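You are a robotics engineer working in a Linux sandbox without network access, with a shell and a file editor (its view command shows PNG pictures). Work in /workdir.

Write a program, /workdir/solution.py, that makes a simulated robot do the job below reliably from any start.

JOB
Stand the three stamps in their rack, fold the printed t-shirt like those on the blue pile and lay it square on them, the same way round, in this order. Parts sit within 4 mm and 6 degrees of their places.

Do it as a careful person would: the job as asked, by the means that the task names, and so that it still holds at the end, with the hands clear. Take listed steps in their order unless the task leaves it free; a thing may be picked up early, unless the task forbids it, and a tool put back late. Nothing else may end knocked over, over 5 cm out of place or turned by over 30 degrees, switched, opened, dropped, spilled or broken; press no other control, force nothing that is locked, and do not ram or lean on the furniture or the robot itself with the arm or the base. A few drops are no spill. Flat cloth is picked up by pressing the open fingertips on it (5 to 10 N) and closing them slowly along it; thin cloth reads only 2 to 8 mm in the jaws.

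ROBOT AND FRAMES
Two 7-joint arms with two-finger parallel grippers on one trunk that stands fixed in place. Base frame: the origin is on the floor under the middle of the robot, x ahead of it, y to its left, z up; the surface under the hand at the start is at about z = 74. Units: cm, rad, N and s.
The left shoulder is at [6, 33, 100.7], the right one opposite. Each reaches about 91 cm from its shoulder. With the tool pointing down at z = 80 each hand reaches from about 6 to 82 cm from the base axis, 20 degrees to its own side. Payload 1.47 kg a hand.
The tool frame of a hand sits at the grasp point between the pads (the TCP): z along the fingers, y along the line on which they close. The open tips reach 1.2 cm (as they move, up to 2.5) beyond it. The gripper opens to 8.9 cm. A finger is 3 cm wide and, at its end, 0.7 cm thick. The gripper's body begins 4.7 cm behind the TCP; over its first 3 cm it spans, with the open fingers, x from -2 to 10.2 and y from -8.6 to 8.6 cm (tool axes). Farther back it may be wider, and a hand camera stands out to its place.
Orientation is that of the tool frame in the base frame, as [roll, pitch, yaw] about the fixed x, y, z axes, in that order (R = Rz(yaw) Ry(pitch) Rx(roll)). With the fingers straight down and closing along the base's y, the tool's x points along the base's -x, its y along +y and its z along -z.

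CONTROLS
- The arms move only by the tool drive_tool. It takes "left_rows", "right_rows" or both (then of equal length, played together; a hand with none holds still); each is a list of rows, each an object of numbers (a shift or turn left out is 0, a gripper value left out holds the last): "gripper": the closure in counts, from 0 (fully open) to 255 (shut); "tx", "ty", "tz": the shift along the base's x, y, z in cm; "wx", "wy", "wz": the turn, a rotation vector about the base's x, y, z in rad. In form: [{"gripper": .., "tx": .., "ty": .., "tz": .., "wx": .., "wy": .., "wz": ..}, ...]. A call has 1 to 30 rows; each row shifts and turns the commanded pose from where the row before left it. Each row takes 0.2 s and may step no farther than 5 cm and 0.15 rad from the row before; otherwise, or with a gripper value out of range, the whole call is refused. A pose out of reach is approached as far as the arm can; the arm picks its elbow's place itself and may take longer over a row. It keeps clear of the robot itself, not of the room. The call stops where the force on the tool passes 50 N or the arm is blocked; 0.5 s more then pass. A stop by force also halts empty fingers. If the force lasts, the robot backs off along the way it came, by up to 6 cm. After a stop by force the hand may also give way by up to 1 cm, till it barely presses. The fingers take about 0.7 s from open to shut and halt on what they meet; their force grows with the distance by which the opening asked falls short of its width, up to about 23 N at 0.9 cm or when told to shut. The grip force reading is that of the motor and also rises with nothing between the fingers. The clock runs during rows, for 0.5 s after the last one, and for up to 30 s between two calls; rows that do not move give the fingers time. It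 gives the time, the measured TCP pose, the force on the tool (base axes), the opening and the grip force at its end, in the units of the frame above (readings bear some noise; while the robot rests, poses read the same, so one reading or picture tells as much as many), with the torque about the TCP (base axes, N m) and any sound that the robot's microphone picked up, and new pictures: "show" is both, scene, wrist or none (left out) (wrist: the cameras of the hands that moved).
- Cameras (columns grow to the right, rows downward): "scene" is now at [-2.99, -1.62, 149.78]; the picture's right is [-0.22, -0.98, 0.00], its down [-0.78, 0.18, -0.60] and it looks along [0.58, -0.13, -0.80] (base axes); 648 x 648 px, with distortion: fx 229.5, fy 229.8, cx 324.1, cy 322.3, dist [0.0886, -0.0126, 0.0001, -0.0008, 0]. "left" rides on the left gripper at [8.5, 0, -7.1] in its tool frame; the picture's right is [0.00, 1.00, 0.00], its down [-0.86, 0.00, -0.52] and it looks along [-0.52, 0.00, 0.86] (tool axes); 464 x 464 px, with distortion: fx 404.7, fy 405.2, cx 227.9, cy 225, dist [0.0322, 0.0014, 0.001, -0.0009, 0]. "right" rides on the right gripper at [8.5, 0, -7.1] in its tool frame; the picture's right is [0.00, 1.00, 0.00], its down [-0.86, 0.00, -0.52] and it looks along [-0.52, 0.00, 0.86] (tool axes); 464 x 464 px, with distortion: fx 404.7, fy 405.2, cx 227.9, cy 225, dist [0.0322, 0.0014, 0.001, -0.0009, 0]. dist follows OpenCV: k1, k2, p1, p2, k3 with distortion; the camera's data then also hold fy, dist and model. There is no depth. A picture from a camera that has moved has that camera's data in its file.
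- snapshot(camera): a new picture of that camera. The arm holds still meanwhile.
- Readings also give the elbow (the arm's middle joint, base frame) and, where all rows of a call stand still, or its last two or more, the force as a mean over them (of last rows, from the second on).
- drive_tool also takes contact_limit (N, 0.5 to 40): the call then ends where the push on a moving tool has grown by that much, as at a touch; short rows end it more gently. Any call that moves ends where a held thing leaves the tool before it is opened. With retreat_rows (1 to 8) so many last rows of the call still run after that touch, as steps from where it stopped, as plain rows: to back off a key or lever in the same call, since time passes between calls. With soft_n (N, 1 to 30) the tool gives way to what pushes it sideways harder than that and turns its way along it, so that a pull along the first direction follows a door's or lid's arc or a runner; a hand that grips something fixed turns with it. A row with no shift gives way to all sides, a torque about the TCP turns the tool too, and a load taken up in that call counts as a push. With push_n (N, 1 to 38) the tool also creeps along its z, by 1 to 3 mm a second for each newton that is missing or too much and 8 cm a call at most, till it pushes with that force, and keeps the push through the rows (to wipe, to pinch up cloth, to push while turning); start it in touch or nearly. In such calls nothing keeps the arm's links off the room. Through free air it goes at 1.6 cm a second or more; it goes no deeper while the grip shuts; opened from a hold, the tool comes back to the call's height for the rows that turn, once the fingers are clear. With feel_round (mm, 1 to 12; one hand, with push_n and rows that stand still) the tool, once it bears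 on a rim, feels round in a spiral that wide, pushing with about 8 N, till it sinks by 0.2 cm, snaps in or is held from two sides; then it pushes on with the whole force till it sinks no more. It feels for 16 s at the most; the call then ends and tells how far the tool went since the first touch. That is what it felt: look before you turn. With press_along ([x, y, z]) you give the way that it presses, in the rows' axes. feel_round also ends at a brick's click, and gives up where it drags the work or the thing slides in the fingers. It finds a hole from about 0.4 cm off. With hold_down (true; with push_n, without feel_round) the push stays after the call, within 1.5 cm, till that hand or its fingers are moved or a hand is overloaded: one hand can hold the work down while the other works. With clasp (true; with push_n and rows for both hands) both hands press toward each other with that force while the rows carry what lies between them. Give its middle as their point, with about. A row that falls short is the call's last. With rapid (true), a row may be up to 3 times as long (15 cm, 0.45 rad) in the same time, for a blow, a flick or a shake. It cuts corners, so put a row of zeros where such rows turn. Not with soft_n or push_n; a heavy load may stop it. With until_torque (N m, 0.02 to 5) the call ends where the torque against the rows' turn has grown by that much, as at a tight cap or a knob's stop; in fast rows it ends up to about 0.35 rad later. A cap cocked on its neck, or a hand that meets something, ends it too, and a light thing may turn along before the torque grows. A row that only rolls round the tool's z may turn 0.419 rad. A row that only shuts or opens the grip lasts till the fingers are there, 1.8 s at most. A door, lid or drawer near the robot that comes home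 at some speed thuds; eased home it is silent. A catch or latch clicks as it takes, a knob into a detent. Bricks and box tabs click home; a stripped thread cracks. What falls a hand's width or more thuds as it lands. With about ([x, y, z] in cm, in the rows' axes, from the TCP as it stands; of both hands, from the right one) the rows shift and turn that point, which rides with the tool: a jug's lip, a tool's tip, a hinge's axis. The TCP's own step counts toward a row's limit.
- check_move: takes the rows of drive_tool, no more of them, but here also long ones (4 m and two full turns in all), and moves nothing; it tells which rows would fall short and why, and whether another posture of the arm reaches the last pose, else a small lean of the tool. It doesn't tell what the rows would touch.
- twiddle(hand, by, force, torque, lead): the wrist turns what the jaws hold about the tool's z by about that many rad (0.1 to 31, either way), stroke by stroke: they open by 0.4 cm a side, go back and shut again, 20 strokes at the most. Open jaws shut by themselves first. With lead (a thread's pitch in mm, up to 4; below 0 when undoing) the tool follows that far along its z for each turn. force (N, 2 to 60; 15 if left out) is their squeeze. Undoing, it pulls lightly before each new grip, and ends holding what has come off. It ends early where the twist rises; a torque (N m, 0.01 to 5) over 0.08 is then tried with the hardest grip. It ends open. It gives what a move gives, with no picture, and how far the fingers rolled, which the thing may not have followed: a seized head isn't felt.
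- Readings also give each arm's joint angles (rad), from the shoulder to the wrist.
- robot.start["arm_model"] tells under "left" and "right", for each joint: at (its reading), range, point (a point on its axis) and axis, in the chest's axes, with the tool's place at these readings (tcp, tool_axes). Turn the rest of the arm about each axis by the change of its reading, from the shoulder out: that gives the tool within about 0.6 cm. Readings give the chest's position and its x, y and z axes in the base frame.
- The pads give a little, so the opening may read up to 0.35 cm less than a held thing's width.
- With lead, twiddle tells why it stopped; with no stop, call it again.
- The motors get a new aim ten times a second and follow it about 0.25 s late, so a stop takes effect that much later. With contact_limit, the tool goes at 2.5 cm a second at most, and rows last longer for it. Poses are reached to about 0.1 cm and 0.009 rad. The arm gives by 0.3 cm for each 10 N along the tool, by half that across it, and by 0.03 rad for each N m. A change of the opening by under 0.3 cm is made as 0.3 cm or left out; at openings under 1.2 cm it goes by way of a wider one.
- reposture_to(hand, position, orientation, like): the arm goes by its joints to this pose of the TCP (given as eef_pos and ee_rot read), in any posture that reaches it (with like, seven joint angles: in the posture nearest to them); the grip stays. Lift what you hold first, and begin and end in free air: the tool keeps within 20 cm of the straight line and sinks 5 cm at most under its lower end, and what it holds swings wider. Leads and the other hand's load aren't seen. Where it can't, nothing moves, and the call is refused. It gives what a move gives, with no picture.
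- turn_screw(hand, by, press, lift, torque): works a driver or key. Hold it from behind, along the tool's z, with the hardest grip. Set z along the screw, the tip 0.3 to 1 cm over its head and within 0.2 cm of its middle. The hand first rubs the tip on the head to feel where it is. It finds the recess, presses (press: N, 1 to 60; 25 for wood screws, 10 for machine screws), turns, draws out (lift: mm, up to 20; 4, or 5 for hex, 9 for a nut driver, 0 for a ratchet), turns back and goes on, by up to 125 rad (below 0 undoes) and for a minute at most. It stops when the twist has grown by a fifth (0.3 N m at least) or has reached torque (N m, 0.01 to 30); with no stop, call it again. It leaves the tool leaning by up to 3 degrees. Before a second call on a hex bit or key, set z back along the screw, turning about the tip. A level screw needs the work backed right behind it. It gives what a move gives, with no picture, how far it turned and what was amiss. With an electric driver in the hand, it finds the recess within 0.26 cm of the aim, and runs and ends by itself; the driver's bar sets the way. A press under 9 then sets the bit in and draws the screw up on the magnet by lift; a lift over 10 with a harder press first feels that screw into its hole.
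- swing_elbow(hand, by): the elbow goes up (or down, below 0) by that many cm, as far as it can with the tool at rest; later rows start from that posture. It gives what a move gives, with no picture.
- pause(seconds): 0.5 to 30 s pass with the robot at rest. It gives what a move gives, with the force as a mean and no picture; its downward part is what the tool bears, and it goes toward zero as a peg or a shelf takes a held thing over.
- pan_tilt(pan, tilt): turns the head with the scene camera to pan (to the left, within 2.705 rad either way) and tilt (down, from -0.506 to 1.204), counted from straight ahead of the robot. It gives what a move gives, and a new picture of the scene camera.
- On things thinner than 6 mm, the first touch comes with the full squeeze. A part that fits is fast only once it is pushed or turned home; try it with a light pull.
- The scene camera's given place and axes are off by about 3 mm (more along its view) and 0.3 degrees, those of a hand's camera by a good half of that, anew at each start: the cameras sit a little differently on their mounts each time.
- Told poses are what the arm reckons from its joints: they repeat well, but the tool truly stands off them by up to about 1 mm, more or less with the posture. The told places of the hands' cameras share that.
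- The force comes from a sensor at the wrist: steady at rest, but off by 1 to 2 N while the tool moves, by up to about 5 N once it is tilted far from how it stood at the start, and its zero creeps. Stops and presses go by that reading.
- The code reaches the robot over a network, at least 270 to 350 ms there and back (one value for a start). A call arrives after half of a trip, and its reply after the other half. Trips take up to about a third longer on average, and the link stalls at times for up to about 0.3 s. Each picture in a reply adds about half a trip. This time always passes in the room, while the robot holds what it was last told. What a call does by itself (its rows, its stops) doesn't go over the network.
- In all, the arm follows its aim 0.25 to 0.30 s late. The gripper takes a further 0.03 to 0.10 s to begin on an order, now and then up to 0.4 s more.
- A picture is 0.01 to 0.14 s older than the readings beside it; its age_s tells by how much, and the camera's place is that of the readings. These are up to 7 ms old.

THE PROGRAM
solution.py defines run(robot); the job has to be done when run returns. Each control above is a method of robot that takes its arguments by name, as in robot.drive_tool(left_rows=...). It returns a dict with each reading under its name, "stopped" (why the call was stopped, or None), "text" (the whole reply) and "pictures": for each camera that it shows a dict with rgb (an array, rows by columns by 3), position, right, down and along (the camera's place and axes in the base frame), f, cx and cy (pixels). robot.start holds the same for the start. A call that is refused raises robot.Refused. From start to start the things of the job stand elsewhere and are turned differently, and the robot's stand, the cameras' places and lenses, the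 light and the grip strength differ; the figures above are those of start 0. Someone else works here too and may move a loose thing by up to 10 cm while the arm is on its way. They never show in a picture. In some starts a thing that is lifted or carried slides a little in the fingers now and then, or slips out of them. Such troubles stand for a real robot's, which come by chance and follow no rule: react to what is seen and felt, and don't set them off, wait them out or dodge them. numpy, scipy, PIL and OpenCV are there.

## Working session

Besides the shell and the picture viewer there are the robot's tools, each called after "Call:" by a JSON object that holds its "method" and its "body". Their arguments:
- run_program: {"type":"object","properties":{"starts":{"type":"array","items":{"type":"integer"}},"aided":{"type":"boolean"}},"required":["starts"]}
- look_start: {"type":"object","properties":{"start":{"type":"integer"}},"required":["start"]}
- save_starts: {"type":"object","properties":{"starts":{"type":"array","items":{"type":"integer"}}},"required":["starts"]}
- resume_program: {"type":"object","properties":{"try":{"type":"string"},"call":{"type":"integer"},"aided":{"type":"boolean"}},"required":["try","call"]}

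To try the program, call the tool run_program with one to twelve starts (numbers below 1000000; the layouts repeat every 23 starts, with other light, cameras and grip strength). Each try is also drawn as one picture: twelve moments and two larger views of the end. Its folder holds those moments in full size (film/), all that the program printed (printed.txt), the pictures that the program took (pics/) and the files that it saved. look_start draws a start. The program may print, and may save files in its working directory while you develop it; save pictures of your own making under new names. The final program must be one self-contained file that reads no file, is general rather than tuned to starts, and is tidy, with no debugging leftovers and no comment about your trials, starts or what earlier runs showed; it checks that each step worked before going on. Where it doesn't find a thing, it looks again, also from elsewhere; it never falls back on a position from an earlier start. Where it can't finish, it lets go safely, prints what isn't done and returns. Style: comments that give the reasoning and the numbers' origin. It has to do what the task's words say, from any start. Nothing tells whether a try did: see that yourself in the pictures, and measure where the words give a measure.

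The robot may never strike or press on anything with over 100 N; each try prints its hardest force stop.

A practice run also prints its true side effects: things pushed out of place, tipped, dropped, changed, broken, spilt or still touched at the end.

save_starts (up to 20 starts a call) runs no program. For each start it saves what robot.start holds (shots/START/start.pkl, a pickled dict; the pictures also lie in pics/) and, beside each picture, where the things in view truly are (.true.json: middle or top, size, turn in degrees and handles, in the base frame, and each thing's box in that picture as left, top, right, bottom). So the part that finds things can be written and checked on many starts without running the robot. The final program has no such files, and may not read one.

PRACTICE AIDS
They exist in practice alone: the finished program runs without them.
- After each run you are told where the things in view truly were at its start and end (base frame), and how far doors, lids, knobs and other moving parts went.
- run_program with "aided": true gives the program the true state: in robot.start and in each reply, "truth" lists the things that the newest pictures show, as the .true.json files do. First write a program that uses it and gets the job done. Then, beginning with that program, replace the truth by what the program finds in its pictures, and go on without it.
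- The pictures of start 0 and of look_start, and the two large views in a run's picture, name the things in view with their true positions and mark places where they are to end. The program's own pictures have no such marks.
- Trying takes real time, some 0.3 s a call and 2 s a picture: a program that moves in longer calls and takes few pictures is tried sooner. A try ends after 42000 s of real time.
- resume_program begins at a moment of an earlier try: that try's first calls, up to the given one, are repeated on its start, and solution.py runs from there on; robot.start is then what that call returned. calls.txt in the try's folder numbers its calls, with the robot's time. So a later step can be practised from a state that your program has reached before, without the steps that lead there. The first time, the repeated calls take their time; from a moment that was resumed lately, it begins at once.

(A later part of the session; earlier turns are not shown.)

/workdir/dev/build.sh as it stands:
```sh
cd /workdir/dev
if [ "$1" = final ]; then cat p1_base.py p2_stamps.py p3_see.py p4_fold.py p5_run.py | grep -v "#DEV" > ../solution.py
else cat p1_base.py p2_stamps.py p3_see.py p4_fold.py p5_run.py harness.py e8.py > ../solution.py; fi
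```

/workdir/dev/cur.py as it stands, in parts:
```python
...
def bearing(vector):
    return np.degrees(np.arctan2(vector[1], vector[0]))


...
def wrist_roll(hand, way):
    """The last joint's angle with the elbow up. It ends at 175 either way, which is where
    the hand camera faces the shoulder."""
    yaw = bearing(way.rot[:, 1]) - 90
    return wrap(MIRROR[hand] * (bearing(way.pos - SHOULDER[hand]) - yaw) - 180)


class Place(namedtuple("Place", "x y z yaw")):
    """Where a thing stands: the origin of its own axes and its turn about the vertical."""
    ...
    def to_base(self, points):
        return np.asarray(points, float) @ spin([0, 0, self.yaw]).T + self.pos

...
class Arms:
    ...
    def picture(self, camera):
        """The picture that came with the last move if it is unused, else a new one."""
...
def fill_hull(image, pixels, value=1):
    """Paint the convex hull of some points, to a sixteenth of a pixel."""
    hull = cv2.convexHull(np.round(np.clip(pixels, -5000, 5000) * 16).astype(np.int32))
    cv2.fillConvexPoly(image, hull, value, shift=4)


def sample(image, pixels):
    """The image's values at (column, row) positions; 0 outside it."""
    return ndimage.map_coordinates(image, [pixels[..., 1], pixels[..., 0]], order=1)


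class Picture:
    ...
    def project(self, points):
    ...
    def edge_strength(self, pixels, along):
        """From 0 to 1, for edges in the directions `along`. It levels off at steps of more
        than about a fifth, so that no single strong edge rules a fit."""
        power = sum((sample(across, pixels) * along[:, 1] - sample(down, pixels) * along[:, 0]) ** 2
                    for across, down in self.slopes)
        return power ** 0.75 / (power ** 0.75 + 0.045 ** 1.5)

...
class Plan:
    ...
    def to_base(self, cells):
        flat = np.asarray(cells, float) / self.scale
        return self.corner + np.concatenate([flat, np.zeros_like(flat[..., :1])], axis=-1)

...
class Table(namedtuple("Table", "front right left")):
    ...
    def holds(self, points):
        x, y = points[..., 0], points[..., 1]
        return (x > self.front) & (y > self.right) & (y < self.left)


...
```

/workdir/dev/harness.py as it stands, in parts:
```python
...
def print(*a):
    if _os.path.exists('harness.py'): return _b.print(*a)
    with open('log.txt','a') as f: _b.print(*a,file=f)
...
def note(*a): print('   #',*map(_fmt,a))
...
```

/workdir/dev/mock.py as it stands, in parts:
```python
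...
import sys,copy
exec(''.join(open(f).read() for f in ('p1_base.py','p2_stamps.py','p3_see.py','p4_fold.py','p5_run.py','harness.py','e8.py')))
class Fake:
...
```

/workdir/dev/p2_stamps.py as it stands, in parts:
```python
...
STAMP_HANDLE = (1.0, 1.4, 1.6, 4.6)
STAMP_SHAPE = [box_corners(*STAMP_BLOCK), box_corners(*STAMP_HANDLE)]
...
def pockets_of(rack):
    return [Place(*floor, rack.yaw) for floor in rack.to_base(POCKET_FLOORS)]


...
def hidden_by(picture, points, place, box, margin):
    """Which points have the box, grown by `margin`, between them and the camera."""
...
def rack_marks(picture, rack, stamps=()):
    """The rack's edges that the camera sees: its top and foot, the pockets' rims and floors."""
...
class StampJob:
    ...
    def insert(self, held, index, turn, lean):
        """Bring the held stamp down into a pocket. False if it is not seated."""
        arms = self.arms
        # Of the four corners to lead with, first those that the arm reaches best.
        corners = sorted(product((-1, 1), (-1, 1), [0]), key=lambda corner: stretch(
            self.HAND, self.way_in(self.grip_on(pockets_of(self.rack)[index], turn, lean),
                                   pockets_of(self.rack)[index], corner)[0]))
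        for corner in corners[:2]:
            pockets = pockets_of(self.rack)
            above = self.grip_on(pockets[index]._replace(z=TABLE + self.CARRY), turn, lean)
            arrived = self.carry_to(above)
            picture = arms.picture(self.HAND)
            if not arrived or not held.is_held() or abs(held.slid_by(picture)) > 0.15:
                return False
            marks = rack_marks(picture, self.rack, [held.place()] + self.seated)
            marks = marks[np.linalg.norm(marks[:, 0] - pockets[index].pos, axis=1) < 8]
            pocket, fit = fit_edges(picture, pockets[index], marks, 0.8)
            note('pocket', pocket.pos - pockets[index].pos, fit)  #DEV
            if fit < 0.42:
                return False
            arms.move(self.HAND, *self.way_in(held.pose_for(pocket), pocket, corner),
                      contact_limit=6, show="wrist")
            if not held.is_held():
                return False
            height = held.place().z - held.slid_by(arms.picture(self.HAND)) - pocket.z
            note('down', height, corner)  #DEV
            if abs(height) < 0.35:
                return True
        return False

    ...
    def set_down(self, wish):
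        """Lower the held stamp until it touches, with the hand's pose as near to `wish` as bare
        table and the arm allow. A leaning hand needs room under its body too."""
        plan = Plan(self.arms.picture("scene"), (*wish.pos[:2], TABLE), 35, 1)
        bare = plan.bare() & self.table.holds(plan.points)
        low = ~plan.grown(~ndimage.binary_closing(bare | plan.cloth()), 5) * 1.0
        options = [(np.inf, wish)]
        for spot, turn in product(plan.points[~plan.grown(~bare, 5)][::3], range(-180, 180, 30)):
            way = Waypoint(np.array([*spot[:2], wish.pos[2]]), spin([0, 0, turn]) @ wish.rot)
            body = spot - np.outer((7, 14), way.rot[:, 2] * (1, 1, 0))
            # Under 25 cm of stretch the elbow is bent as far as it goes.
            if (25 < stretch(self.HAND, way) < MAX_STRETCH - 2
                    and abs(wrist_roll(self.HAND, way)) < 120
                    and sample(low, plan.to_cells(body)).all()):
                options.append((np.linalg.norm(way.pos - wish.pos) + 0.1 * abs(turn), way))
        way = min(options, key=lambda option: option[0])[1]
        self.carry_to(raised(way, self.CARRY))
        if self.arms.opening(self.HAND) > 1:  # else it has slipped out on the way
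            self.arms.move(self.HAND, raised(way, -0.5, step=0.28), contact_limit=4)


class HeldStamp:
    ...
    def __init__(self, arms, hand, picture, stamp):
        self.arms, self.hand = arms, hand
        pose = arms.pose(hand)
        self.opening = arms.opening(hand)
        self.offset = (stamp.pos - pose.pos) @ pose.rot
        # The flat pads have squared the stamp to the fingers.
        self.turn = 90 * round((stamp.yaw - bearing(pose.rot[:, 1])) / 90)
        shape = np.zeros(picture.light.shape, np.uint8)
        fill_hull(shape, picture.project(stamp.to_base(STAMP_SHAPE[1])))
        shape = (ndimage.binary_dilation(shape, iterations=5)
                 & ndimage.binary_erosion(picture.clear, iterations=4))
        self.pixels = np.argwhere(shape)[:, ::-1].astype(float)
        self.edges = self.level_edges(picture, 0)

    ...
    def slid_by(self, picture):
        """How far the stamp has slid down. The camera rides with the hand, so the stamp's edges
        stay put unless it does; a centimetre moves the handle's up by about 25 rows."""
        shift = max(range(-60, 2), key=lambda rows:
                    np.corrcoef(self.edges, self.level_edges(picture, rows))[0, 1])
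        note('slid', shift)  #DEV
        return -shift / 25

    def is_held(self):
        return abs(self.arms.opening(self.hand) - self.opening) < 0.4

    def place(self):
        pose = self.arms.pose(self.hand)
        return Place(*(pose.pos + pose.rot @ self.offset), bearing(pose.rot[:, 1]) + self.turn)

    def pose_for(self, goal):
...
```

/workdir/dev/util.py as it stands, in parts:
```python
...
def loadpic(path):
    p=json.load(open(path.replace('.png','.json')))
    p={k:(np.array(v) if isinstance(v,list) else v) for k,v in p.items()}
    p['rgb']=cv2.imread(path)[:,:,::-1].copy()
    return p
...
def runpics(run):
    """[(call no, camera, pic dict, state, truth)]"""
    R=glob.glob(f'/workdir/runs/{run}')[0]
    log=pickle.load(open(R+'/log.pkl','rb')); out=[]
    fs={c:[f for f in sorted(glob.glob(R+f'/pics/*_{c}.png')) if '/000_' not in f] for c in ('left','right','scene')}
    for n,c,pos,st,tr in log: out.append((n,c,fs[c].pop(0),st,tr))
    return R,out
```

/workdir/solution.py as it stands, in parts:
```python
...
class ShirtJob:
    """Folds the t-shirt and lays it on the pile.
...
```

```bash
cd /workdir/dev && cp p2_stamps.py p2_v066.py && cat ed.py && python - <<'E'
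s=open('p2_stamps.py').read()
def sub(a,b):
    global s
    assert s.count(a)==1,a
    s=s.replace(a,b)
sub('''        for corner in corners[:2]:
            pockets = pockets_of(self.rack)''','''        # A slide is allowed for while the fingers still have over half of the handle, which
        # saves two carries. In the first go the stamp may slide while tilted, and so get askew.
        for corner, most_slide in zip(corners, (0.8, 0.15)):
            pockets = pockets_of(self.rack)''')
sub('''            if not arrived or not held.is_held() or abs(held.slid_by(picture)) > 0.15:
                return False
            marks = rack_marks(picture, self.rack, [held.place()] + self.seated)''','''            if not arrived or not held.is_held() or held.measure_slide(picture) > most_slide:
                return False
            marks = rack_marks(picture, self.rack, [held.place()] + self.seated)''')
sub('''            height = held.place().z - held.slid_by(arms.picture(self.HAND)) - pocket.z
            note('down', height, corner)  #DEV
            if abs(height) < 0.35:
''','''            held.measure_slide(arms.picture(self.HAND))
            note('down', held.place().z - pocket.z, corner)  #DEV
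            if abs(held.place().z - pocket.z) < 0.35:
''')
sub('''        table and the arm allow. A leaning hand needs room under its body too."""''','''        table and the arm allow. A leaning hand needs room under its body too, and a stamp that
        drops at the next lift should land well away from the table's front and left edges."""''')
sub('''                    and abs(wrist_roll(self.HAND, way)) < 120
                    and sample''','''                    and abs(wrist_roll(self.HAND, way)) < 120
                    and self.table.holds(spot + (-10, 10, 0))
                    and sample''')
a=s.index('        shape = np.zeros(picture.light.shape, np.uint8)\n        fill_hull(shape, picture.project(stamp'); b=s.index('    def is_held(self):')
s=s[:a]+'''        self.slide = 0.0
        # Points on the side of the handle that the camera sees, 1 mm out to take in its edges.
        low, high = STAMP_SHAPE[1][[0, -1]]
        grid = np.stack(np.meshgrid(*np.linspace(low - 0.1, high + 0.1, 41).T), axis=-1)
        points = stamp.to_base(grid.reshape(-1, 3))
        clear = sample(ndimage.minimum_filter(picture.clear, 7), picture.project(points)) > 0.99
        points = points[clear & ~hidden_by(picture, points, stamp, STAMP_HANDLE, 0.09)]
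        self.handle = (points - pose.pos) @ pose.rot
        self.edges = self.level_edges(picture, 0)

    def level_edges(self, picture, slide):
        pose = self.arms.pose(self.hand)
        points = pose.pos + self.handle @ pose.rot.T - (0, 0, slide)
        return picture.edge_strength(picture.project(points), np.array([[1.0, 0.0]]))

    def measure_slide(self, picture):
        """How far the stamp has slid down: to where its handle looks as it did when taken."""
        self.slide = max(np.arange(0, 2.4, 0.04), key=lambda slide:
                         np.corrcoef(self.edges, self.level_edges(picture, slide))[0, 1])
        note('slid', self.slide)  #DEV
        return self.slide

'''+s[b:]
sub('''        return Place(*(pose.pos + pose.rot @ self.offset), bearing(pose.rot[:, 1]) + self.turn)
''','''        return Place(*(pose.pos + pose.rot @ self.offset - (0, 0, self.slide)),
                     bearing(pose.rot[:, 1]) + self.turn)
''')
open('p2_stamps.py','w').write(s)
E
cat harness.py; cat e8.py; cat mockall.sh; wc -l mock.py
```

```text
def sub(f,a,b):
    s=open(f).read(); assert s.count(a)==1,(f,s.count(a),a); open(f,'w').write(s.replace(a,b))
def between(f,a,b,new):
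    s=open(f).read(); i=s.index(a); j=s.index(b,i); open(f,'w').write(s[:i]+new+s[j:])


import time as _time
_T0=_time.time()
import os as _os, builtins as _b
def print(*a):
    if _os.path.exists('harness.py'): return _b.print(*a)
    with open('log.txt','a') as f: _b.print(*a,file=f)
def _fmt(a):
    if isinstance(a,str): return a
    try: return str(np.round(np.array(a,float),2).tolist())
    except Exception: return str(a)
def note(*a): print('   #',*map(_fmt,a))
class Spy:
    def __init__(s,r): s._r=r; s.start=r.start; s.Refused=r.Refused; s.n=0; s.truth=r.start.get('truth'); s.log=[]
    def __getattr__(s,name):
        f=getattr(s._r,name)
        def g(**k):
            try: L=f(**k)
            except s.Refused as e:
                print('REFUSED',name,e,{a:_fmt(b) for a,b in k.items() if 'rows' not in a}); raise
            s.n+=1
            if L.get('truth'): s.truth=L['truth']
            hs=[h for h in HANDS if h+'_rows' in k or k.get('hand')==h]
            extra=[l for l in L['text'].split('\n') if l.split(':')[0] not in s.start and 'joints allow' not in l and not l.startswith('pictures') and 'mean force' not in l and l!='taken']
            if 't' in L and 'left_eef_pos' in L:
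                print(f"@{s.n} [{L['t']:.0f}|{_time.time()-_T0:.0f}] {name[:5]}",*[f"{h[0]}:{L[h+'_eef_pos']} F{L[h+'_wrist_force']} w{L[h+'_gripper_width']} e{np.round(L[h+'_elbow']).astype(int).tolist()} j{np.round(L[h+'_joint angles'],1).tolist()}" for h in hs],*list(L.get('pictures',{})),'|'.join(extra)[:230])
                s.state={a:b for a,b in L.items() if a not in('pictures','text','truth')}
            else: print(f"@{s.n} {name}",*list(L.get('pictures',{})),'|'.join(extra)[:230])
            for c,p in L.get('pictures',{}).items():
                s.log.append((s.n,c,np.round(p['position'],2).tolist(),getattr(s,'state',None),L.get('truth')))
                import pickle; pickle.dump(s.log,open('log.pkl','wb'))
            return L
        return g
def show_truth(arms):
    for t in arms.robot.truth or []:
        if t['name'].startswith('printed'): print('   T',t['centre'],t['top_z'],t['own_corners'],t['neck'],t['lies_open'],{k:v for k,v in t.items() if k not in('name','box','corners','centre','top_z','own_corners','neck','lies_open')})
def side_views(arms,place,yaws=(90,180,270)):
    for y in yaws:
        try:
            rot=tool(place.yaw+y,12 if y!=180 else -8); aim=place.to_base((4,0,1)); view=rot@[-.52,0,.86]
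            arms.travel('right',Waypoint(aim-34*view-rot@CAMERA_ON_TOOL,rot)); arms.picture('right')
        except Trouble as e: print(e)
def stereo(arms,place,d=35):
    try:
        arms.look_down('right',place.pos-(3,0,0),d,180); w=arms.pose('right'); print('STEREO',_fmt(place))
        for o in ((0,5,0),(0,-5,0),(-5,0,0)):
            v=w._replace(pos=w.pos+o); arms.move('right',v,v,v,show='wrist')
    except Trouble as e: print(e)
from scipy.spatial import cKDTree
DROPS=[]
def dev_drop(job,lifted,path):
    # development only: open the fingers in mid carry, to practise the recovery
    if sys._getframe(2).f_code.co_name!='insert' or not DROPS: return False
    d=DROPS.pop(0)
    if d is None: return False
    k,tilt,off=d
    ways=([lifted]+path)[:k+1]; w=ways[-1]; w=w._replace(pos=w.pos+off,rot=w.rot@spin(tilt))
    job.arms.move('left',*ways,w,w,w._replace(opening=8),w._replace(opening=8),w._replace(opening=8),ways[-1]._replace(opening=0)); print('DROPPED'); return True
import sys

V={}
_run=run
def set_variant(s):
    V['lines']=[(-8.4,8.9),(-8.55,8.9),(-8.65,8.65)][int(round(s['left_eef_pos'][0]*100))%3]; print('VARIANT',V)
def run(robot):
    set_variant(robot.start)
    try: _run(Spy(robot))
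    except Exception:
        import traceback; print(traceback.format_exc())
for i in $(seq 0 22); do echo $i; done | xargs -P 2 -n 12 sh -c 'python mock.py "$@" > /tmp/mock$1.txt 2>&1' _
cat /tmp/mock0.txt /tmp/mock12.txt | grep -v "STEREO\|beside\|HALF\|PACKET\|lies on" | sed -e 's/\[0.0, 0.0, 0.0, 0.0, 0.0, 0.0, 0.0, 0.0\]//; s/   # //; s/\.0\b//g; s/, 0, 0, 0//g; s/, 7[45][.4]*,/,/;s/, /,/g' | tr '\n' ' ' | sed 's/start/\nstart/g' | cut -c1-520
52 mock.py
```

```bash
cd /workdir/dev && sh build.sh && cat >> ../solution.py <<'E'
ShirtJob.run=lambda self: None
E
python -c "import ast;ast.parse(open('../solution.py').read())"
```

```text
(no output)
```

Call:
{"method": "run_program", "body": {"starts": [162,168,1037,1089,1021,146,152,128,139,154,149,125], "aided": true}}

```text
start 162: the program ran to its end; ended at 128 s after 49 calls; force stops 0; side effects: none; picture: runs/068_start162/film.png
truly, at the start (base frame, cm): stamp rack middle [43.0, 39.3, 75.0], turned 146.0 degrees; carved stamp middle [45.3, 7.9, 76.3], turned -146.0 degrees; carved stamp middle [48.5, 17.3, 76.3], turned -104.0 degrees; carved stamp middle [62.3, 16.2, 76.3], turned -65.0 degrees; printed t-shirt middle [55.1, -15.0, 74.2], its own corners (two of the hem, then the upper outer ends) [[32.0, 1.7, 74.2], [32.0, -31.6, 74.2], [66.6, -40.2, 74.3], [66.6, 10.2, 74.3]], the middle of its top edge [75.4, -15.0, 74.2], 100% lying open
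truly, at the end (base frame, cm): stamp rack middle [42.6, 39.4, 75.0], turned 145.0 degrees; carved stamp middle [39.1, 34.3, 77.3], turned -34.0 degrees; carved stamp middle [42.6, 39.4, 77.3], turned -34.0 degrees; carved stamp middle [46.2, 44.5, 77.3], turned -35.0 degrees; printed t-shirt middle [55.1, -15.0, 74.2], its own corners (two of the hem, then the upper outer ends) [[32.0, 1.7, 74.2], [32.0, -31.6, 74.2], [66.6, -40.2, 74.3], [66.6, 10.2, 74.3]], the middle of its top edge [75.4, -15.0, 74.2], 100% lying open; folded blue t-shirt middle [52.0, -52.9, 77.1], turned -94.0 degrees; folded blue t-shirt middle [53.0, -54.1, 75.0], turned -96.0 degrees

start 168: the program ran to its end; ended at 154 s after 62 calls; force stops 0; side effects: none; picture: runs/068_start168/film.png
truly, at the start (base frame, cm): stamp rack middle [54.9, 11.7, 75.0], turned -85.0 degrees; carved stamp middle [38.0, 11.6, 76.3], turned -103.0 degrees; carved stamp middle [40.2, -4.3, 76.3], turned 2.0 degrees; carved stamp middle [51.1, -10.3, 76.3], turned -4.0 degrees; printed t-shirt middle [60.1, -30.0, 74.2], its own corners (two of the hem, then the upper outer ends) [[37.0, -13.3, 74.2], [37.0, -46.6, 74.2], [71.6, -55.2, 74.3], [71.6, -4.8, 74.3]], the middle of its top edge [80.4, -30.0, 74.2], 100% lying open; folded blue t-shirt middle [54.0, -66.6, 77.1], turned -101.0 degrees
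truly, at the end (base frame, cm): stamp rack middle [54.6, 12.2, 75.0], turned -86.0 degrees; carved stamp middle [60.8, 12.6, 77.3], turned -86.0 degrees; carved stamp middle [54.7, 12.2, 77.3], turned -85.0 degrees; carved stamp middle [48.5, 11.8, 77.3], turned 95.0 degrees; printed t-shirt middle [60.1, -30.0, 74.2], its own corners (two of the hem, then the upper outer ends) [[37.0, -13.3, 74.2], [37.0, -46.6, 74.2], [71.6, -55.2, 74.3], [71.6, -4.8, 74.3]], the middle of its top edge [80.4, -30.0, 74.2], 100% lying open

start 1037: the program ran to its end; ended at 211 s after 78 calls; force stops 0; side effects: none; picture: runs/068_start1037/film.png
truly, at the start (base frame, cm): stamp rack middle [73.5, 23.8, 75.0], turned -161.0 degrees; carved stamp middle [58.0, 36.3, 76.3], turned -142.0 degrees; carved stamp middle [43.6, 17.3, 76.3], turned -40.0 degrees; carved stamp middle [63.2, 20.9, 76.3], turned 4.0 degrees; printed t-shirt middle [65.1, -15.0, 74.2], its own corners (two of the hem, then the upper outer ends) [[42.0, 1.7, 74.2], [42.0, -31.6, 74.2], [76.6, -40.2, 74.3], [76.6, 10.2, 74.3]], the middle of its top edge [85.4, -15.0, 74.2], 100% lying open
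truly, at the end (base frame, cm): stamp rack middle [73.0, 24.1, 75.0], turned -159.0 degrees; carved stamp middle [73.1, 24.0, 77.3], turned -160.0 degrees; carved stamp middle [70.9, 29.8, 77.3], turned 20.0 degrees; carved stamp middle [75.3, 18.2, 77.3], turned 21.0 degrees; printed t-shirt middle [65.1, -15.0, 74.2], its own corners (two of the hem, then the upper outer ends) [[42.0, 1.7, 74.2], [42.0, -31.6, 74.2], [76.6, -40.2, 74.3], [76.6, 10.2, 74.3]], the middle of its top edge [85.4, -15.0, 74.2], 100% lying open; folded blue t-shirt middle [56.2, -48.6, 77.1], turned -95.0 degrees

start 1089: the program ran to its end; ended at 151 s after 60 calls; force stops 0; side effects: none; picture: runs/068_start1089/film.png
truly, at the start (base frame, cm): stamp rack middle [45.6, 27.4, 75.0], turned -86.0 degrees; carved stamp middle [43.1, 6.3, 76.3], turned 58.0 degrees; carved stamp middle [40.4, 15.7, 76.3], turned -69.0 degrees; carved stamp middle [60.0, 15.8, 76.3], turned 151.0 degrees; printed t-shirt middle [55.1, -20.0, 74.2], its own corners (two of the hem, then the upper outer ends) [[32.0, -3.3, 74.2], [32.0, -36.6, 74.2], [66.6, -45.2, 74.3], [66.6, 5.2, 74.3]], the middle of its top edge [75.4, -20.0, 74.2], 100% lying open
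truly, at the end (base frame, cm): stamp rack middle [45.3, 27.7, 75.0], turned -86.0 degrees; carved stamp middle [39.2, 27.3, 77.3], turned 95.0 degrees; carved stamp middle [45.4, 27.7, 77.3], turned -86.0 degrees; carved stamp middle [51.5, 28.1, 77.3], turned 93.0 degrees; printed t-shirt middle [55.1, -20.0, 74.2], its own corners (two of the hem, then the upper outer ends) [[32.0, -3.3, 74.2], [32.0, -36.6, 74.2], [66.6, -45.2, 74.3], [66.6, 5.2, 74.3]], the middle of its top edge [75.4, -20.0, 74.2], 100% lying open; folded blue t-shirt middle [46.9, -54.8, 77.1], turned -91.0 degrees; folded blue t-shirt middle [47.9, -55.7, 75.0], turned -93.0 degrees

start 1021: the program ran to its end; ended at 190 s after 77 calls; force stops 0; side effects: none; picture: runs/068_start1021/film.png
truly, at the start (base frame, cm): stamp rack middle [62.5, 24.0, 75.0], turned 95.0 degrees; carved stamp middle [47.7, 0.7, 76.3], turned -170.0 degrees; carved stamp middle [70.3, 9.9, 76.3], turned -106.0 degrees; carved stamp middle [46.3, 25.6, 76.3], turned -16.0 degrees; printed t-shirt middle [65.1, -20.0, 74.2], its own corners (two of the hem, then the upper outer ends) [[42.0, -3.3, 74.2], [42.0, -36.6, 74.2], [76.6, -45.2, 74.3], [76.6, 5.2, 74.3]], the middle of its top edge [85.4, -20.0, 74.2], 100% lying open; folded blue t-shirt middle [54.4, -56.4, 77.1], turned -77.0 degrees; folded blue t-shirt middle [55.7, -56.3, 75.0], turned -80.0 degrees
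truly, at the end (base frame, cm): stamp rack middle [62.0, 24.3, 75.0], turned 95.0 degrees; carved stamp middle [55.9, 23.8, 77.3], turned 95.0 degrees; carved stamp middle [68.3, 24.8, 77.3], turned -85.0 degrees; carved stamp middle [62.1, 24.2, 77.3], turned -85.0 degrees; printed t-shirt middle [65.1, -20.0, 74.2], its own corners (two of the hem, then the upper outer ends) [[42.0, -3.4, 74.2], [42.0, -36.6, 74.2], [76.6, -45.2, 74.2], [76.6, 5.2, 74.2]], the middle of its top edge [85.4, -20.0, 74.2], 100% lying open; folded blue t-shirt middle [54.4, -56.4, 77.1], turned -77.0 degrees

start 146: the program ran to its end; ended at 125 s after 49 calls; force stops 0; side effects: none; picture: runs/068_start146/film.png
truly, at the start (base frame, cm): stamp rack middle [45.6, 27.4, 75.0], turned -86.0 degrees; carved stamp middle [43.1, 6.3, 76.3], turned 58.0 degrees; carved stamp middle [40.4, 15.7, 76.3], turned -69.0 degrees; carved stamp middle [60.0, 15.8, 76.3], turned 151.0 degrees; printed t-shirt middle [55.1, -20.0, 74.2], its own corners (two of the hem, then the upper outer ends) [[32.0, -3.3, 74.2], [32.0, -36.6, 74.2], [66.6, -45.2, 74.3], [66.6, 5.2, 74.3]], the middle of its top edge [75.4, -20.0, 74.2], 100% lying open
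truly, at the end (base frame, cm): stamp rack middle [45.0, 27.8, 75.0], turned -87.0 degrees; carved stamp middle [45.1, 27.8, 77.3], turned 94.0 degrees; carved stamp middle [38.9, 27.4, 77.3], turned -86.0 degrees; carved stamp middle [51.3, 28.2, 77.3], turned 93.0 degrees; printed t-shirt middle [55.1, -20.0, 74.2], its own corners (two of the hem, then the upper outer ends) [[32.0, -3.3, 74.2], [32.0, -36.6, 74.2], [66.6, -45.2, 74.3], [66.6, 5.2, 74.3]], the middle of its top edge [75.4, -20.0, 74.2], 100% lying open; folded blue t-shirt middle [46.9, -54.8, 77.1], turned -91.0 degrees; folded blue t-shirt middle [47.9, -55.7, 75.0], turned -93.0 degrees

start 152: the program ran to its end; ended at 168 s after 65 calls; force stops 0; side effects: none; picture: runs/068_start152/film.png
truly, at the start (base frame, cm): stamp rack middle [62.9, 20.0, 75.0], turned 112.0 degrees; carved stamp middle [47.5, 8.0, 76.3], turned -3.0 degrees; carved stamp middle [64.9, -4.1, 76.3], turned 113.0 degrees; carved stamp middle [54.3, -3.6, 76.3], turned 10.0 degrees; printed t-shirt middle [70.1, -30.0, 74.2], its own corners (two of the hem, then the upper outer ends) [[47.0, -13.3, 74.2], [47.0, -46.6, 74.2], [81.6, -55.2, 74.3], [81.6, -4.8, 74.3]], the middle of its top edge [90.4, -30.0, 74.2], 100% lying open; folded blue t-shirt middle [59.5, -67.7, 77.1], turned -85.0 degrees; folded blue t-shirt middle [60.9, -68.1, 75.0], turned -87.0 degrees
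truly, at the end (base frame, cm): stamp rack middle [62.3, 20.2, 75.0], turned 112.0 degrees; carved stamp middle [62.4, 20.2, 77.3], turned -68.0 degrees; carved stamp middle [68.1, 22.5, 77.3], turned 111.0 degrees; carved stamp middle [56.6, 17.9, 77.3], turned 113.0 degrees; printed t-shirt middle [70.1, -30.0, 74.2], its own corners (two of the hem, then the upper outer ends) [[47.0, -13.3, 74.2], [47.0, -46.6, 74.2], [81.6, -55.2, 74.3], [81.6, -4.8, 74.3]], the middle of its top edge [90.4, -30.0, 74.2], 100% lying open

start 128: the program ran to its end; ended at 134 s after 49 calls; force stops 0; side effects: none; picture: runs/068_start128/film.png
truly, at the start (base frame, cm): stamp rack middle [67.7, 10.6, 75.0], turned -88.0 degrees; carved stamp middle [59.9, 20.1, 76.3], turned -46.0 degrees; carved stamp middle [45.5, -6.5, 76.3], turned 19.0 degrees; carved stamp middle [58.3, -0.7, 76.3], turned -76.0 degrees; printed t-shirt middle [60.1, -30.0, 74.2], its own corners (two of the hem, then the upper outer ends) [[37.0, -13.3, 74.2], [37.0, -46.6, 74.2], [71.6, -55.2, 74.3], [71.6, -4.8, 74.3]], the middle of its top edge [80.4, -30.0, 74.2], 100% lying open
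truly, at the end (base frame, cm): stamp rack middle [67.4, 10.8, 75.0], turned -88.0 degrees; carved stamp middle [73.7, 10.9, 77.3], turned -89.0 degrees; carved stamp middle [61.3, 10.6, 77.3], turned 92.0 degrees; carved stamp middle [67.5, 10.7, 77.3], turned -88.0 degrees; printed t-shirt middle [60.1, -30.0, 74.2], its own corners (two of the hem, then the upper outer ends) [[37.0, -13.3, 74.2], [37.0, -46.6, 74.2], [71.6, -55.2, 74.3], [71.6, -4.8, 74.3]], the middle of its top edge [80.4, -30.0, 74.2], 100% lying open

start 139: the program ran to its end; ended at 194 s after 78 calls; force stops 0; side effects: none; picture: runs/068_start139/film.png
truly, at the start (base frame, cm): stamp rack middle [43.0, 39.3, 75.0], turned 146.0 degrees; carved stamp middle [45.3, 7.9, 76.3], turned -146.0 degrees; carved stamp middle [48.5, 17.3, 76.3], turned -104.0 degrees; carved stamp middle [62.3, 16.2, 76.3], turned -65.0 degrees; printed t-shirt middle [55.1, -15.0, 74.2], its own corners (two of the hem, then the upper outer ends) [[32.0, 1.7, 74.2], [32.0, -31.6, 74.2], [66.6, -40.2, 74.3], [66.6, 10.2, 74.3]], the middle of its top edge [75.4, -15.0, 74.2], 100% lying open
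truly, at the end (base frame, cm): stamp rack middle [42.3, 39.0, 75.0], turned 146.0 degrees; carved stamp middle [38.8, 33.8, 77.3], turned -34.0 degrees; carved stamp middle [42.3, 38.9, 77.3], turned -34.0 degrees; carved stamp middle [45.9, 44.1, 77.3], turned -35.0 degrees; printed t-shirt middle [55.1, -15.0, 74.2], its own corners (two of the hem, then the upper outer ends) [[32.0, 1.7, 74.2], [32.0, -31.6, 74.2], [66.6, -40.2, 74.3], [66.6, 10.2, 74.3]], the middle of its top edge [75.4, -15.0, 74.2], 100% lying open; folded blue t-shirt middle [52.0, -52.9, 77.1], turned -94.0 degrees; folded blue t-shirt middle [53.0, -54.1, 75.0], turned -96.0 degrees

start 154: the program ran to its end; ended at 131 s after 49 calls; force stops 0; side effects: none; picture: runs/068_start154/film.png
truly, at the start (base frame, cm): stamp rack middle [68.9, 18.3, 75.0], turned 54.0 degrees; carved stamp middle [49.3, 23.2, 76.3], turned 99.0 degrees; carved stamp middle [41.3, 29.0, 76.3], turned 113.0 degrees; carved stamp middle [42.4, 15.2, 76.3], turned -172.0 degrees; printed t-shirt middle [60.1, -20.0, 74.2], its own corners (two of the hem, then the upper outer ends) [[37.0, -3.3, 74.2], [37.0, -36.6, 74.2], [71.6, -45.2, 74.3], [71.6, 5.2, 74.3]], the middle of its top edge [80.4, -20.0, 74.2], 100% lying open
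truly, at the end (base frame, cm): stamp rack middle [68.6, 18.2, 75.0], turned 54.0 degrees; carved stamp middle [73.7, 14.6, 77.3], turned 55.0 degrees; carved stamp middle [68.7, 18.2, 77.3], turned 54.0 degrees; carved stamp middle [63.6, 21.7, 77.3], turned -126.0 degrees; printed t-shirt middle [60.1, -20.0, 74.2], its own corners (two of the hem, then the upper outer ends) [[37.0, -3.3, 74.2], [37.0, -36.6, 74.2], [71.6, -45.2, 74.3], [71.6, 5.2, 74.3]], the middle of its top edge [80.4, -20.0, 74.2], 100% lying open; folded blue t-shirt middle [50.1, -60.8, 77.1], turned -74.0 degrees

start 149: the program ran to its end; ended at 137 s after 49 calls; force stops 0; side effects: none; picture: runs/068_start149/film.png
truly, at the start (base frame, cm): stamp rack middle [74.0, 19.0, 75.0], turned 53.0 degrees; carved stamp middle [49.0, -3.5, 76.3], turned -133.0 degrees; carved stamp middle [57.9, 0.8, 76.3], turned 102.0 degrees; carved stamp middle [68.4, -9.0, 76.3], turned 162.0 degrees; printed t-shirt middle [70.1, -30.0, 74.2], its own corners (two of the hem, then the upper outer ends) [[47.0, -13.3, 74.2], [47.0, -46.6, 74.2], [81.6, -55.2, 74.3], [81.6, -4.8, 74.3]], the middle of its top edge [90.4, -30.0, 74.2], 100% lying open
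truly, at the end (base frame, cm): stamp rack middle [73.5, 18.9, 75.0], turned 53.0 degrees; carved stamp middle [78.6, 15.2, 77.3], turned -126.0 degrees; carved stamp middle [73.7, 18.9, 77.3], turned 53.0 degrees; carved stamp middle [68.6, 22.5, 77.3], turned -127.0 degrees; printed t-shirt middle [70.1, -30.0, 74.2], its own corners (two of the hem, then the upper outer ends) [[47.0, -13.3, 74.2], [47.0, -46.6, 74.2], [81.6, -55.2, 74.3], [81.6, -4.8, 74.3]], the middle of its top edge [90.4, -30.0, 74.2], 100% lying open

start 125: the program ran to its end; ended at 124 s after 49 calls; force stops 0; side effects: none; picture: runs/068_start125/film.png
truly, at the start (base frame, cm): stamp rack middle [59.4, 32.5, 75.0], turned 93.0 degrees; carved stamp middle [55.1, 8.2, 76.3], turned -180.0 degrees; carved stamp middle [63.7, 22.2, 76.3], turned -40.0 degrees; carved stamp middle [44.8, 16.0, 76.3], turned -17.0 degrees; printed t-shirt middle [60.1, -15.0, 74.2], its own corners (two of the hem, then the upper outer ends) [[37.0, 1.7, 74.2], [37.0, -31.6, 74.2], [71.6, -40.2, 74.3], [71.6, 10.2, 74.3]], the middle of its top edge [80.4, -15.0, 74.2], 100% lying open
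truly, at the end (base frame, cm): stamp rack middle [59.2, 32.8, 75.0], turned 93.0 degrees; carved stamp middle [53.1, 32.5, 77.3], turned -86.0 degrees; carved stamp middle [65.4, 33.1, 77.3], turned -87.0 degrees; carved stamp middle [59.2, 32.8, 77.3], turned 94.0 degrees; printed t-shirt middle [60.1, -15.0, 74.2], its own corners (two of the hem, then the upper outer ends) [[37.0, 1.7, 74.2], [37.0, -31.6, 74.2], [71.6, -40.2, 74.3], [71.6, 10.2, 74.3]], the middle of its top edge [80.4, -15.0, 74.2], 100% lying open; folded blue t-shirt middle [50.3, -52.8, 77.1], turned -85.0 degrees; folded blue t-shirt middle [51.6, -53.3, 75.0], turned -88.0 degrees
```

```bash
cd /workdir && cp dev/solution_v066.py solution.py; for d in runs/068_*; do echo "${d#*start}: $(grep -E '# (grip|slid|down|fallen)|left the tool|leaves|slipp|Traceback' $d/log.txt | sed -e 's/.*# grip .* \(\S*\)$/\n   L\1/; s/.*# slid/s/; s/.*# down \(\S*\).*/down \1/; s/.*# fallen.*/fallen/; s/^@.*/DROP/' | tr '\n' ' ')"; done
```

```text
1021:     L0.0 s 0.0 s 0.0 down 0.01     L0.0 s 0.0 s 0.0 down -0.0     L0.0 DROP fallen     L0.0 s 0.0 s 0.0 down -0.26 
1037:     L-12.0 DROP     L-12.0 s 0.04 s 0.0 down -0.02     L0.0 s 0.56 s 0.56 down -0.03 fallen     L0.0 s 0.12 s 0.08 down -0.05 
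1089:     L0.0 s 0.04 s 0.04 down -0.01     L0.0     L0.0 s 0.04 s 0.04 down -0.04     L0.0 s 0.0 s 0.0 down -0.0 
125:     L0.0 s 0.0 s 0.04 down -0.04     L0.0 s 0.0 s 0.0 down 0.03     L0.0 s 0.0 s 0.0 down 0.01 
128:     L-12.0 s 0.08 s 0.04 down -0.09     L0.0 s 0.0 s 0.08 down -0.07     L0.0 s 0.0 s 0.0 down -0.02 
139:     L0.0 s 0.0 s 0.0 down 0.0     L0.0 DROP     L0.0 s 0.2 s 0.28 down 0.05     L0.0 s 2.12     L0.0 s 0.0 s 0.0 down 0.02 
146:     L0.0 s 0.0 s 0.0 down 0.01     L0.0 s 0.08 s 0.04 down -0.01     L0.0 s 0.0 s 0.0 down 0.02 
149:     L-22.0 s 0.28 s 0.32 down -0.1     L0.0 s 0.0 s 0.0 down -0.03     L-22.0 s 0.0 s 0.08 down -0.08 
152:     L0.0 s 1.84     L0.0 s 0.4 s 0.64 down 0.08     L0.0 s 0.04 s 0.08 down -0.05     L0.0 s 0.0 s 0.0 down 0.01 
154:     L-12.0 s 0.0 s 0.04 down -0.03     L0.0 s 0.0 s 0.0 down 0.0     L0.0 s 0.0 s 0.0 down -0.0 
162:     L0.0 s 0.04 s 0.08 down -0.08     L0.0 s 0.08 s 0.12 down -0.09     L0.0 s 0.04 s 0.0 down 0.0 
168:     L0.0 s 0.0 s 0.0 down -0.02     L0.0 DROP     L0.0 s 0.0 s 0.04 down -0.03     L0.0 s 0.0 s 0.0 down 0.0 
```

```bash
cd /workdir/dev && cat > sl6.py <<'E'
from util import *
import cur as S
from scipy.spatial.transform import Rotation
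for run in ('068_start162','068_start149','068_start1021'):
    R,out=runpics(run); line=[]
    for n,c,f,st,tr in out:
        if c!='left' or st['left_gripper_width']>3.2: continue
        p=loadpic(f); rot=Rotation.from_euler('xyz',st['left_ee_rot']).as_matrix()
        px=project(p,np.array(st['left_eef_pos'])[None])[0]
        line.append('%d:%.1f,%.1f'%(n,*px))
    print(run,*line)
E
python sl6.py; cat ../runs/068_start162/pics/018_left.json | tr -d ' \n' | cut -c1-400; echo; grep -A12 "# grip" ../runs/068_start1021/log.txt | tail -14 | cut -c1-250
```

```text
068_start162 14:223.6,363.8 15:224.9,363.5 16:224.4,365.2 28:223.4,361.5 29:224.3,364.1 30:224.8,364.0 42:223.7,363.7 43:224.9,363.2 44:224.3,363.9
068_start149 14:223.3,362.6 15:224.3,363.3 16:222.7,363.7 28:222.5,365.5 29:223.4,363.2 30:223.5,362.4 42:224.8,364.0 43:223.6,363.7 44:223.4,364.3
068_start1021 14:223.2,363.9 15:224.1,364.2 16:223.5,364.4 28:224.4,365.1 29:222.7,363.1 30:223.7,363.7 42:224.3,364.0 43:223.1,363.6 70:223.6,364.1 71:224.2,364.1 72:223.4,363.7
{"position":[69.89,19.36,85.56],"right":[0.4175,-0.9087,-0.0025],"down":[-0.7761,-0.358,0.5193],"along":[-0.4728,-0.2148,-0.8546],"f":404.7,"cx":227.9,"cy":225.0,"fy":405.2,"dist":[0.0322,0.0014,0.001,-0.0009,0],"model":"radial","age_s":0.049}

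--
   # grip 2.0 90.0 0.0 0.0
@67 [159|229] repos l:[47.66, -4.25, 89.53] F[0.1, 0.6, 0.3] w8.87 e[17, 22, 126] j[0.9, 0.4, -0.2, 1.8, 0.1, 1.0, 1.0] 
@68 [160|231] drive l:[47.66, -4.18, 86.12] F[0.3, 0.6, 0.1] w3.76 e[17, 21, 126] j[0.9, 0.4, -0.2, 1.8, 0.1, 0.9, 1.0] left 
   # pick [47.99, -4.38, 74.0, 109.14] 0.61
@69 [164|237] drive l:[47.99, -4.43, 78.44] F[0.0, 0.4, 1.0] w3.81 e[20, 19, 123] j[0.9, 0.6, -0.1, 1.8, 0.1, 0.7, 1.0] left 
@70 [167|247] drive l:[47.99, -4.39, 78.55] F[0.3, 1.0, 2.5] w2.01 e[20, 19, 123] j[0.9, 0.5, -0.1, 1.8, 0.1, 0.7, 1.0] left 
   # held [-0.02, 0.15, 4.55] [-0.22, 0.15, 0.0] 0.59
@71 [172|256] drive l:[55.94, 23.57, 86.05] F[0.0, 0.2, -0.5] w2.01 e[18, 29, 128] j[0.4, 0.3, -0.3, 2.0, 0.1, 0.8, 0.2] left 
   # slid 0.0
   # pocket [0.29, -0.02, 0.0] 0.68
@72 [179|264] drive l:[56.1, 23.8, 79.29] F[-2.2, 0.5, 4.2] w2.01 e[21, 27, 126] j[0.5, 0.4, -0.3, 2.1, 0.2, 0.7, 0.1] left 
   # slid 0.0
   # down -0.26 [1.0, 1.0, 0.0]
```

```bash
cd /workdir/dev && python - <<'E'
from ed import *
f='p2_stamps.py'
sub(f,'''        self.handle = (points - pose.pos) @ pose.rot
''','''        self.handle = (points - picture.origin) @ picture.axes.T  # the camera rides along too
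''')
sub(f,'''        pose = self.arms.pose(self.hand)
        points = pose.pos + self.handle @ pose.rot.T - (0, 0, slide)
''','''        points = picture.origin + self.handle @ picture.axes - (0, 0, slide)
''')
E
sh build.sh && echo "ShirtJob.run=lambda self: None" >> ../solution.py
cat > stsum.sh <<'E'
cd /workdir; for d in runs/$1_*; do echo "${d#*start}: $(grep -E '# (grip|slid|down|fallen)|left the tool|leaves|slipp|Traceback|Not done' $d/log.txt | sed -e 's/.*# grip .* \(\S*\)$/| L\1/; s/.*# slid/s/; s/.*# down \(\S*\).*/d \1/; s/.*# fallen.*/fallen/; s/^@.*/DROP/; s/\.0$//' | tr '\n' ' ')"; done
E
```

```text
(no output)
```

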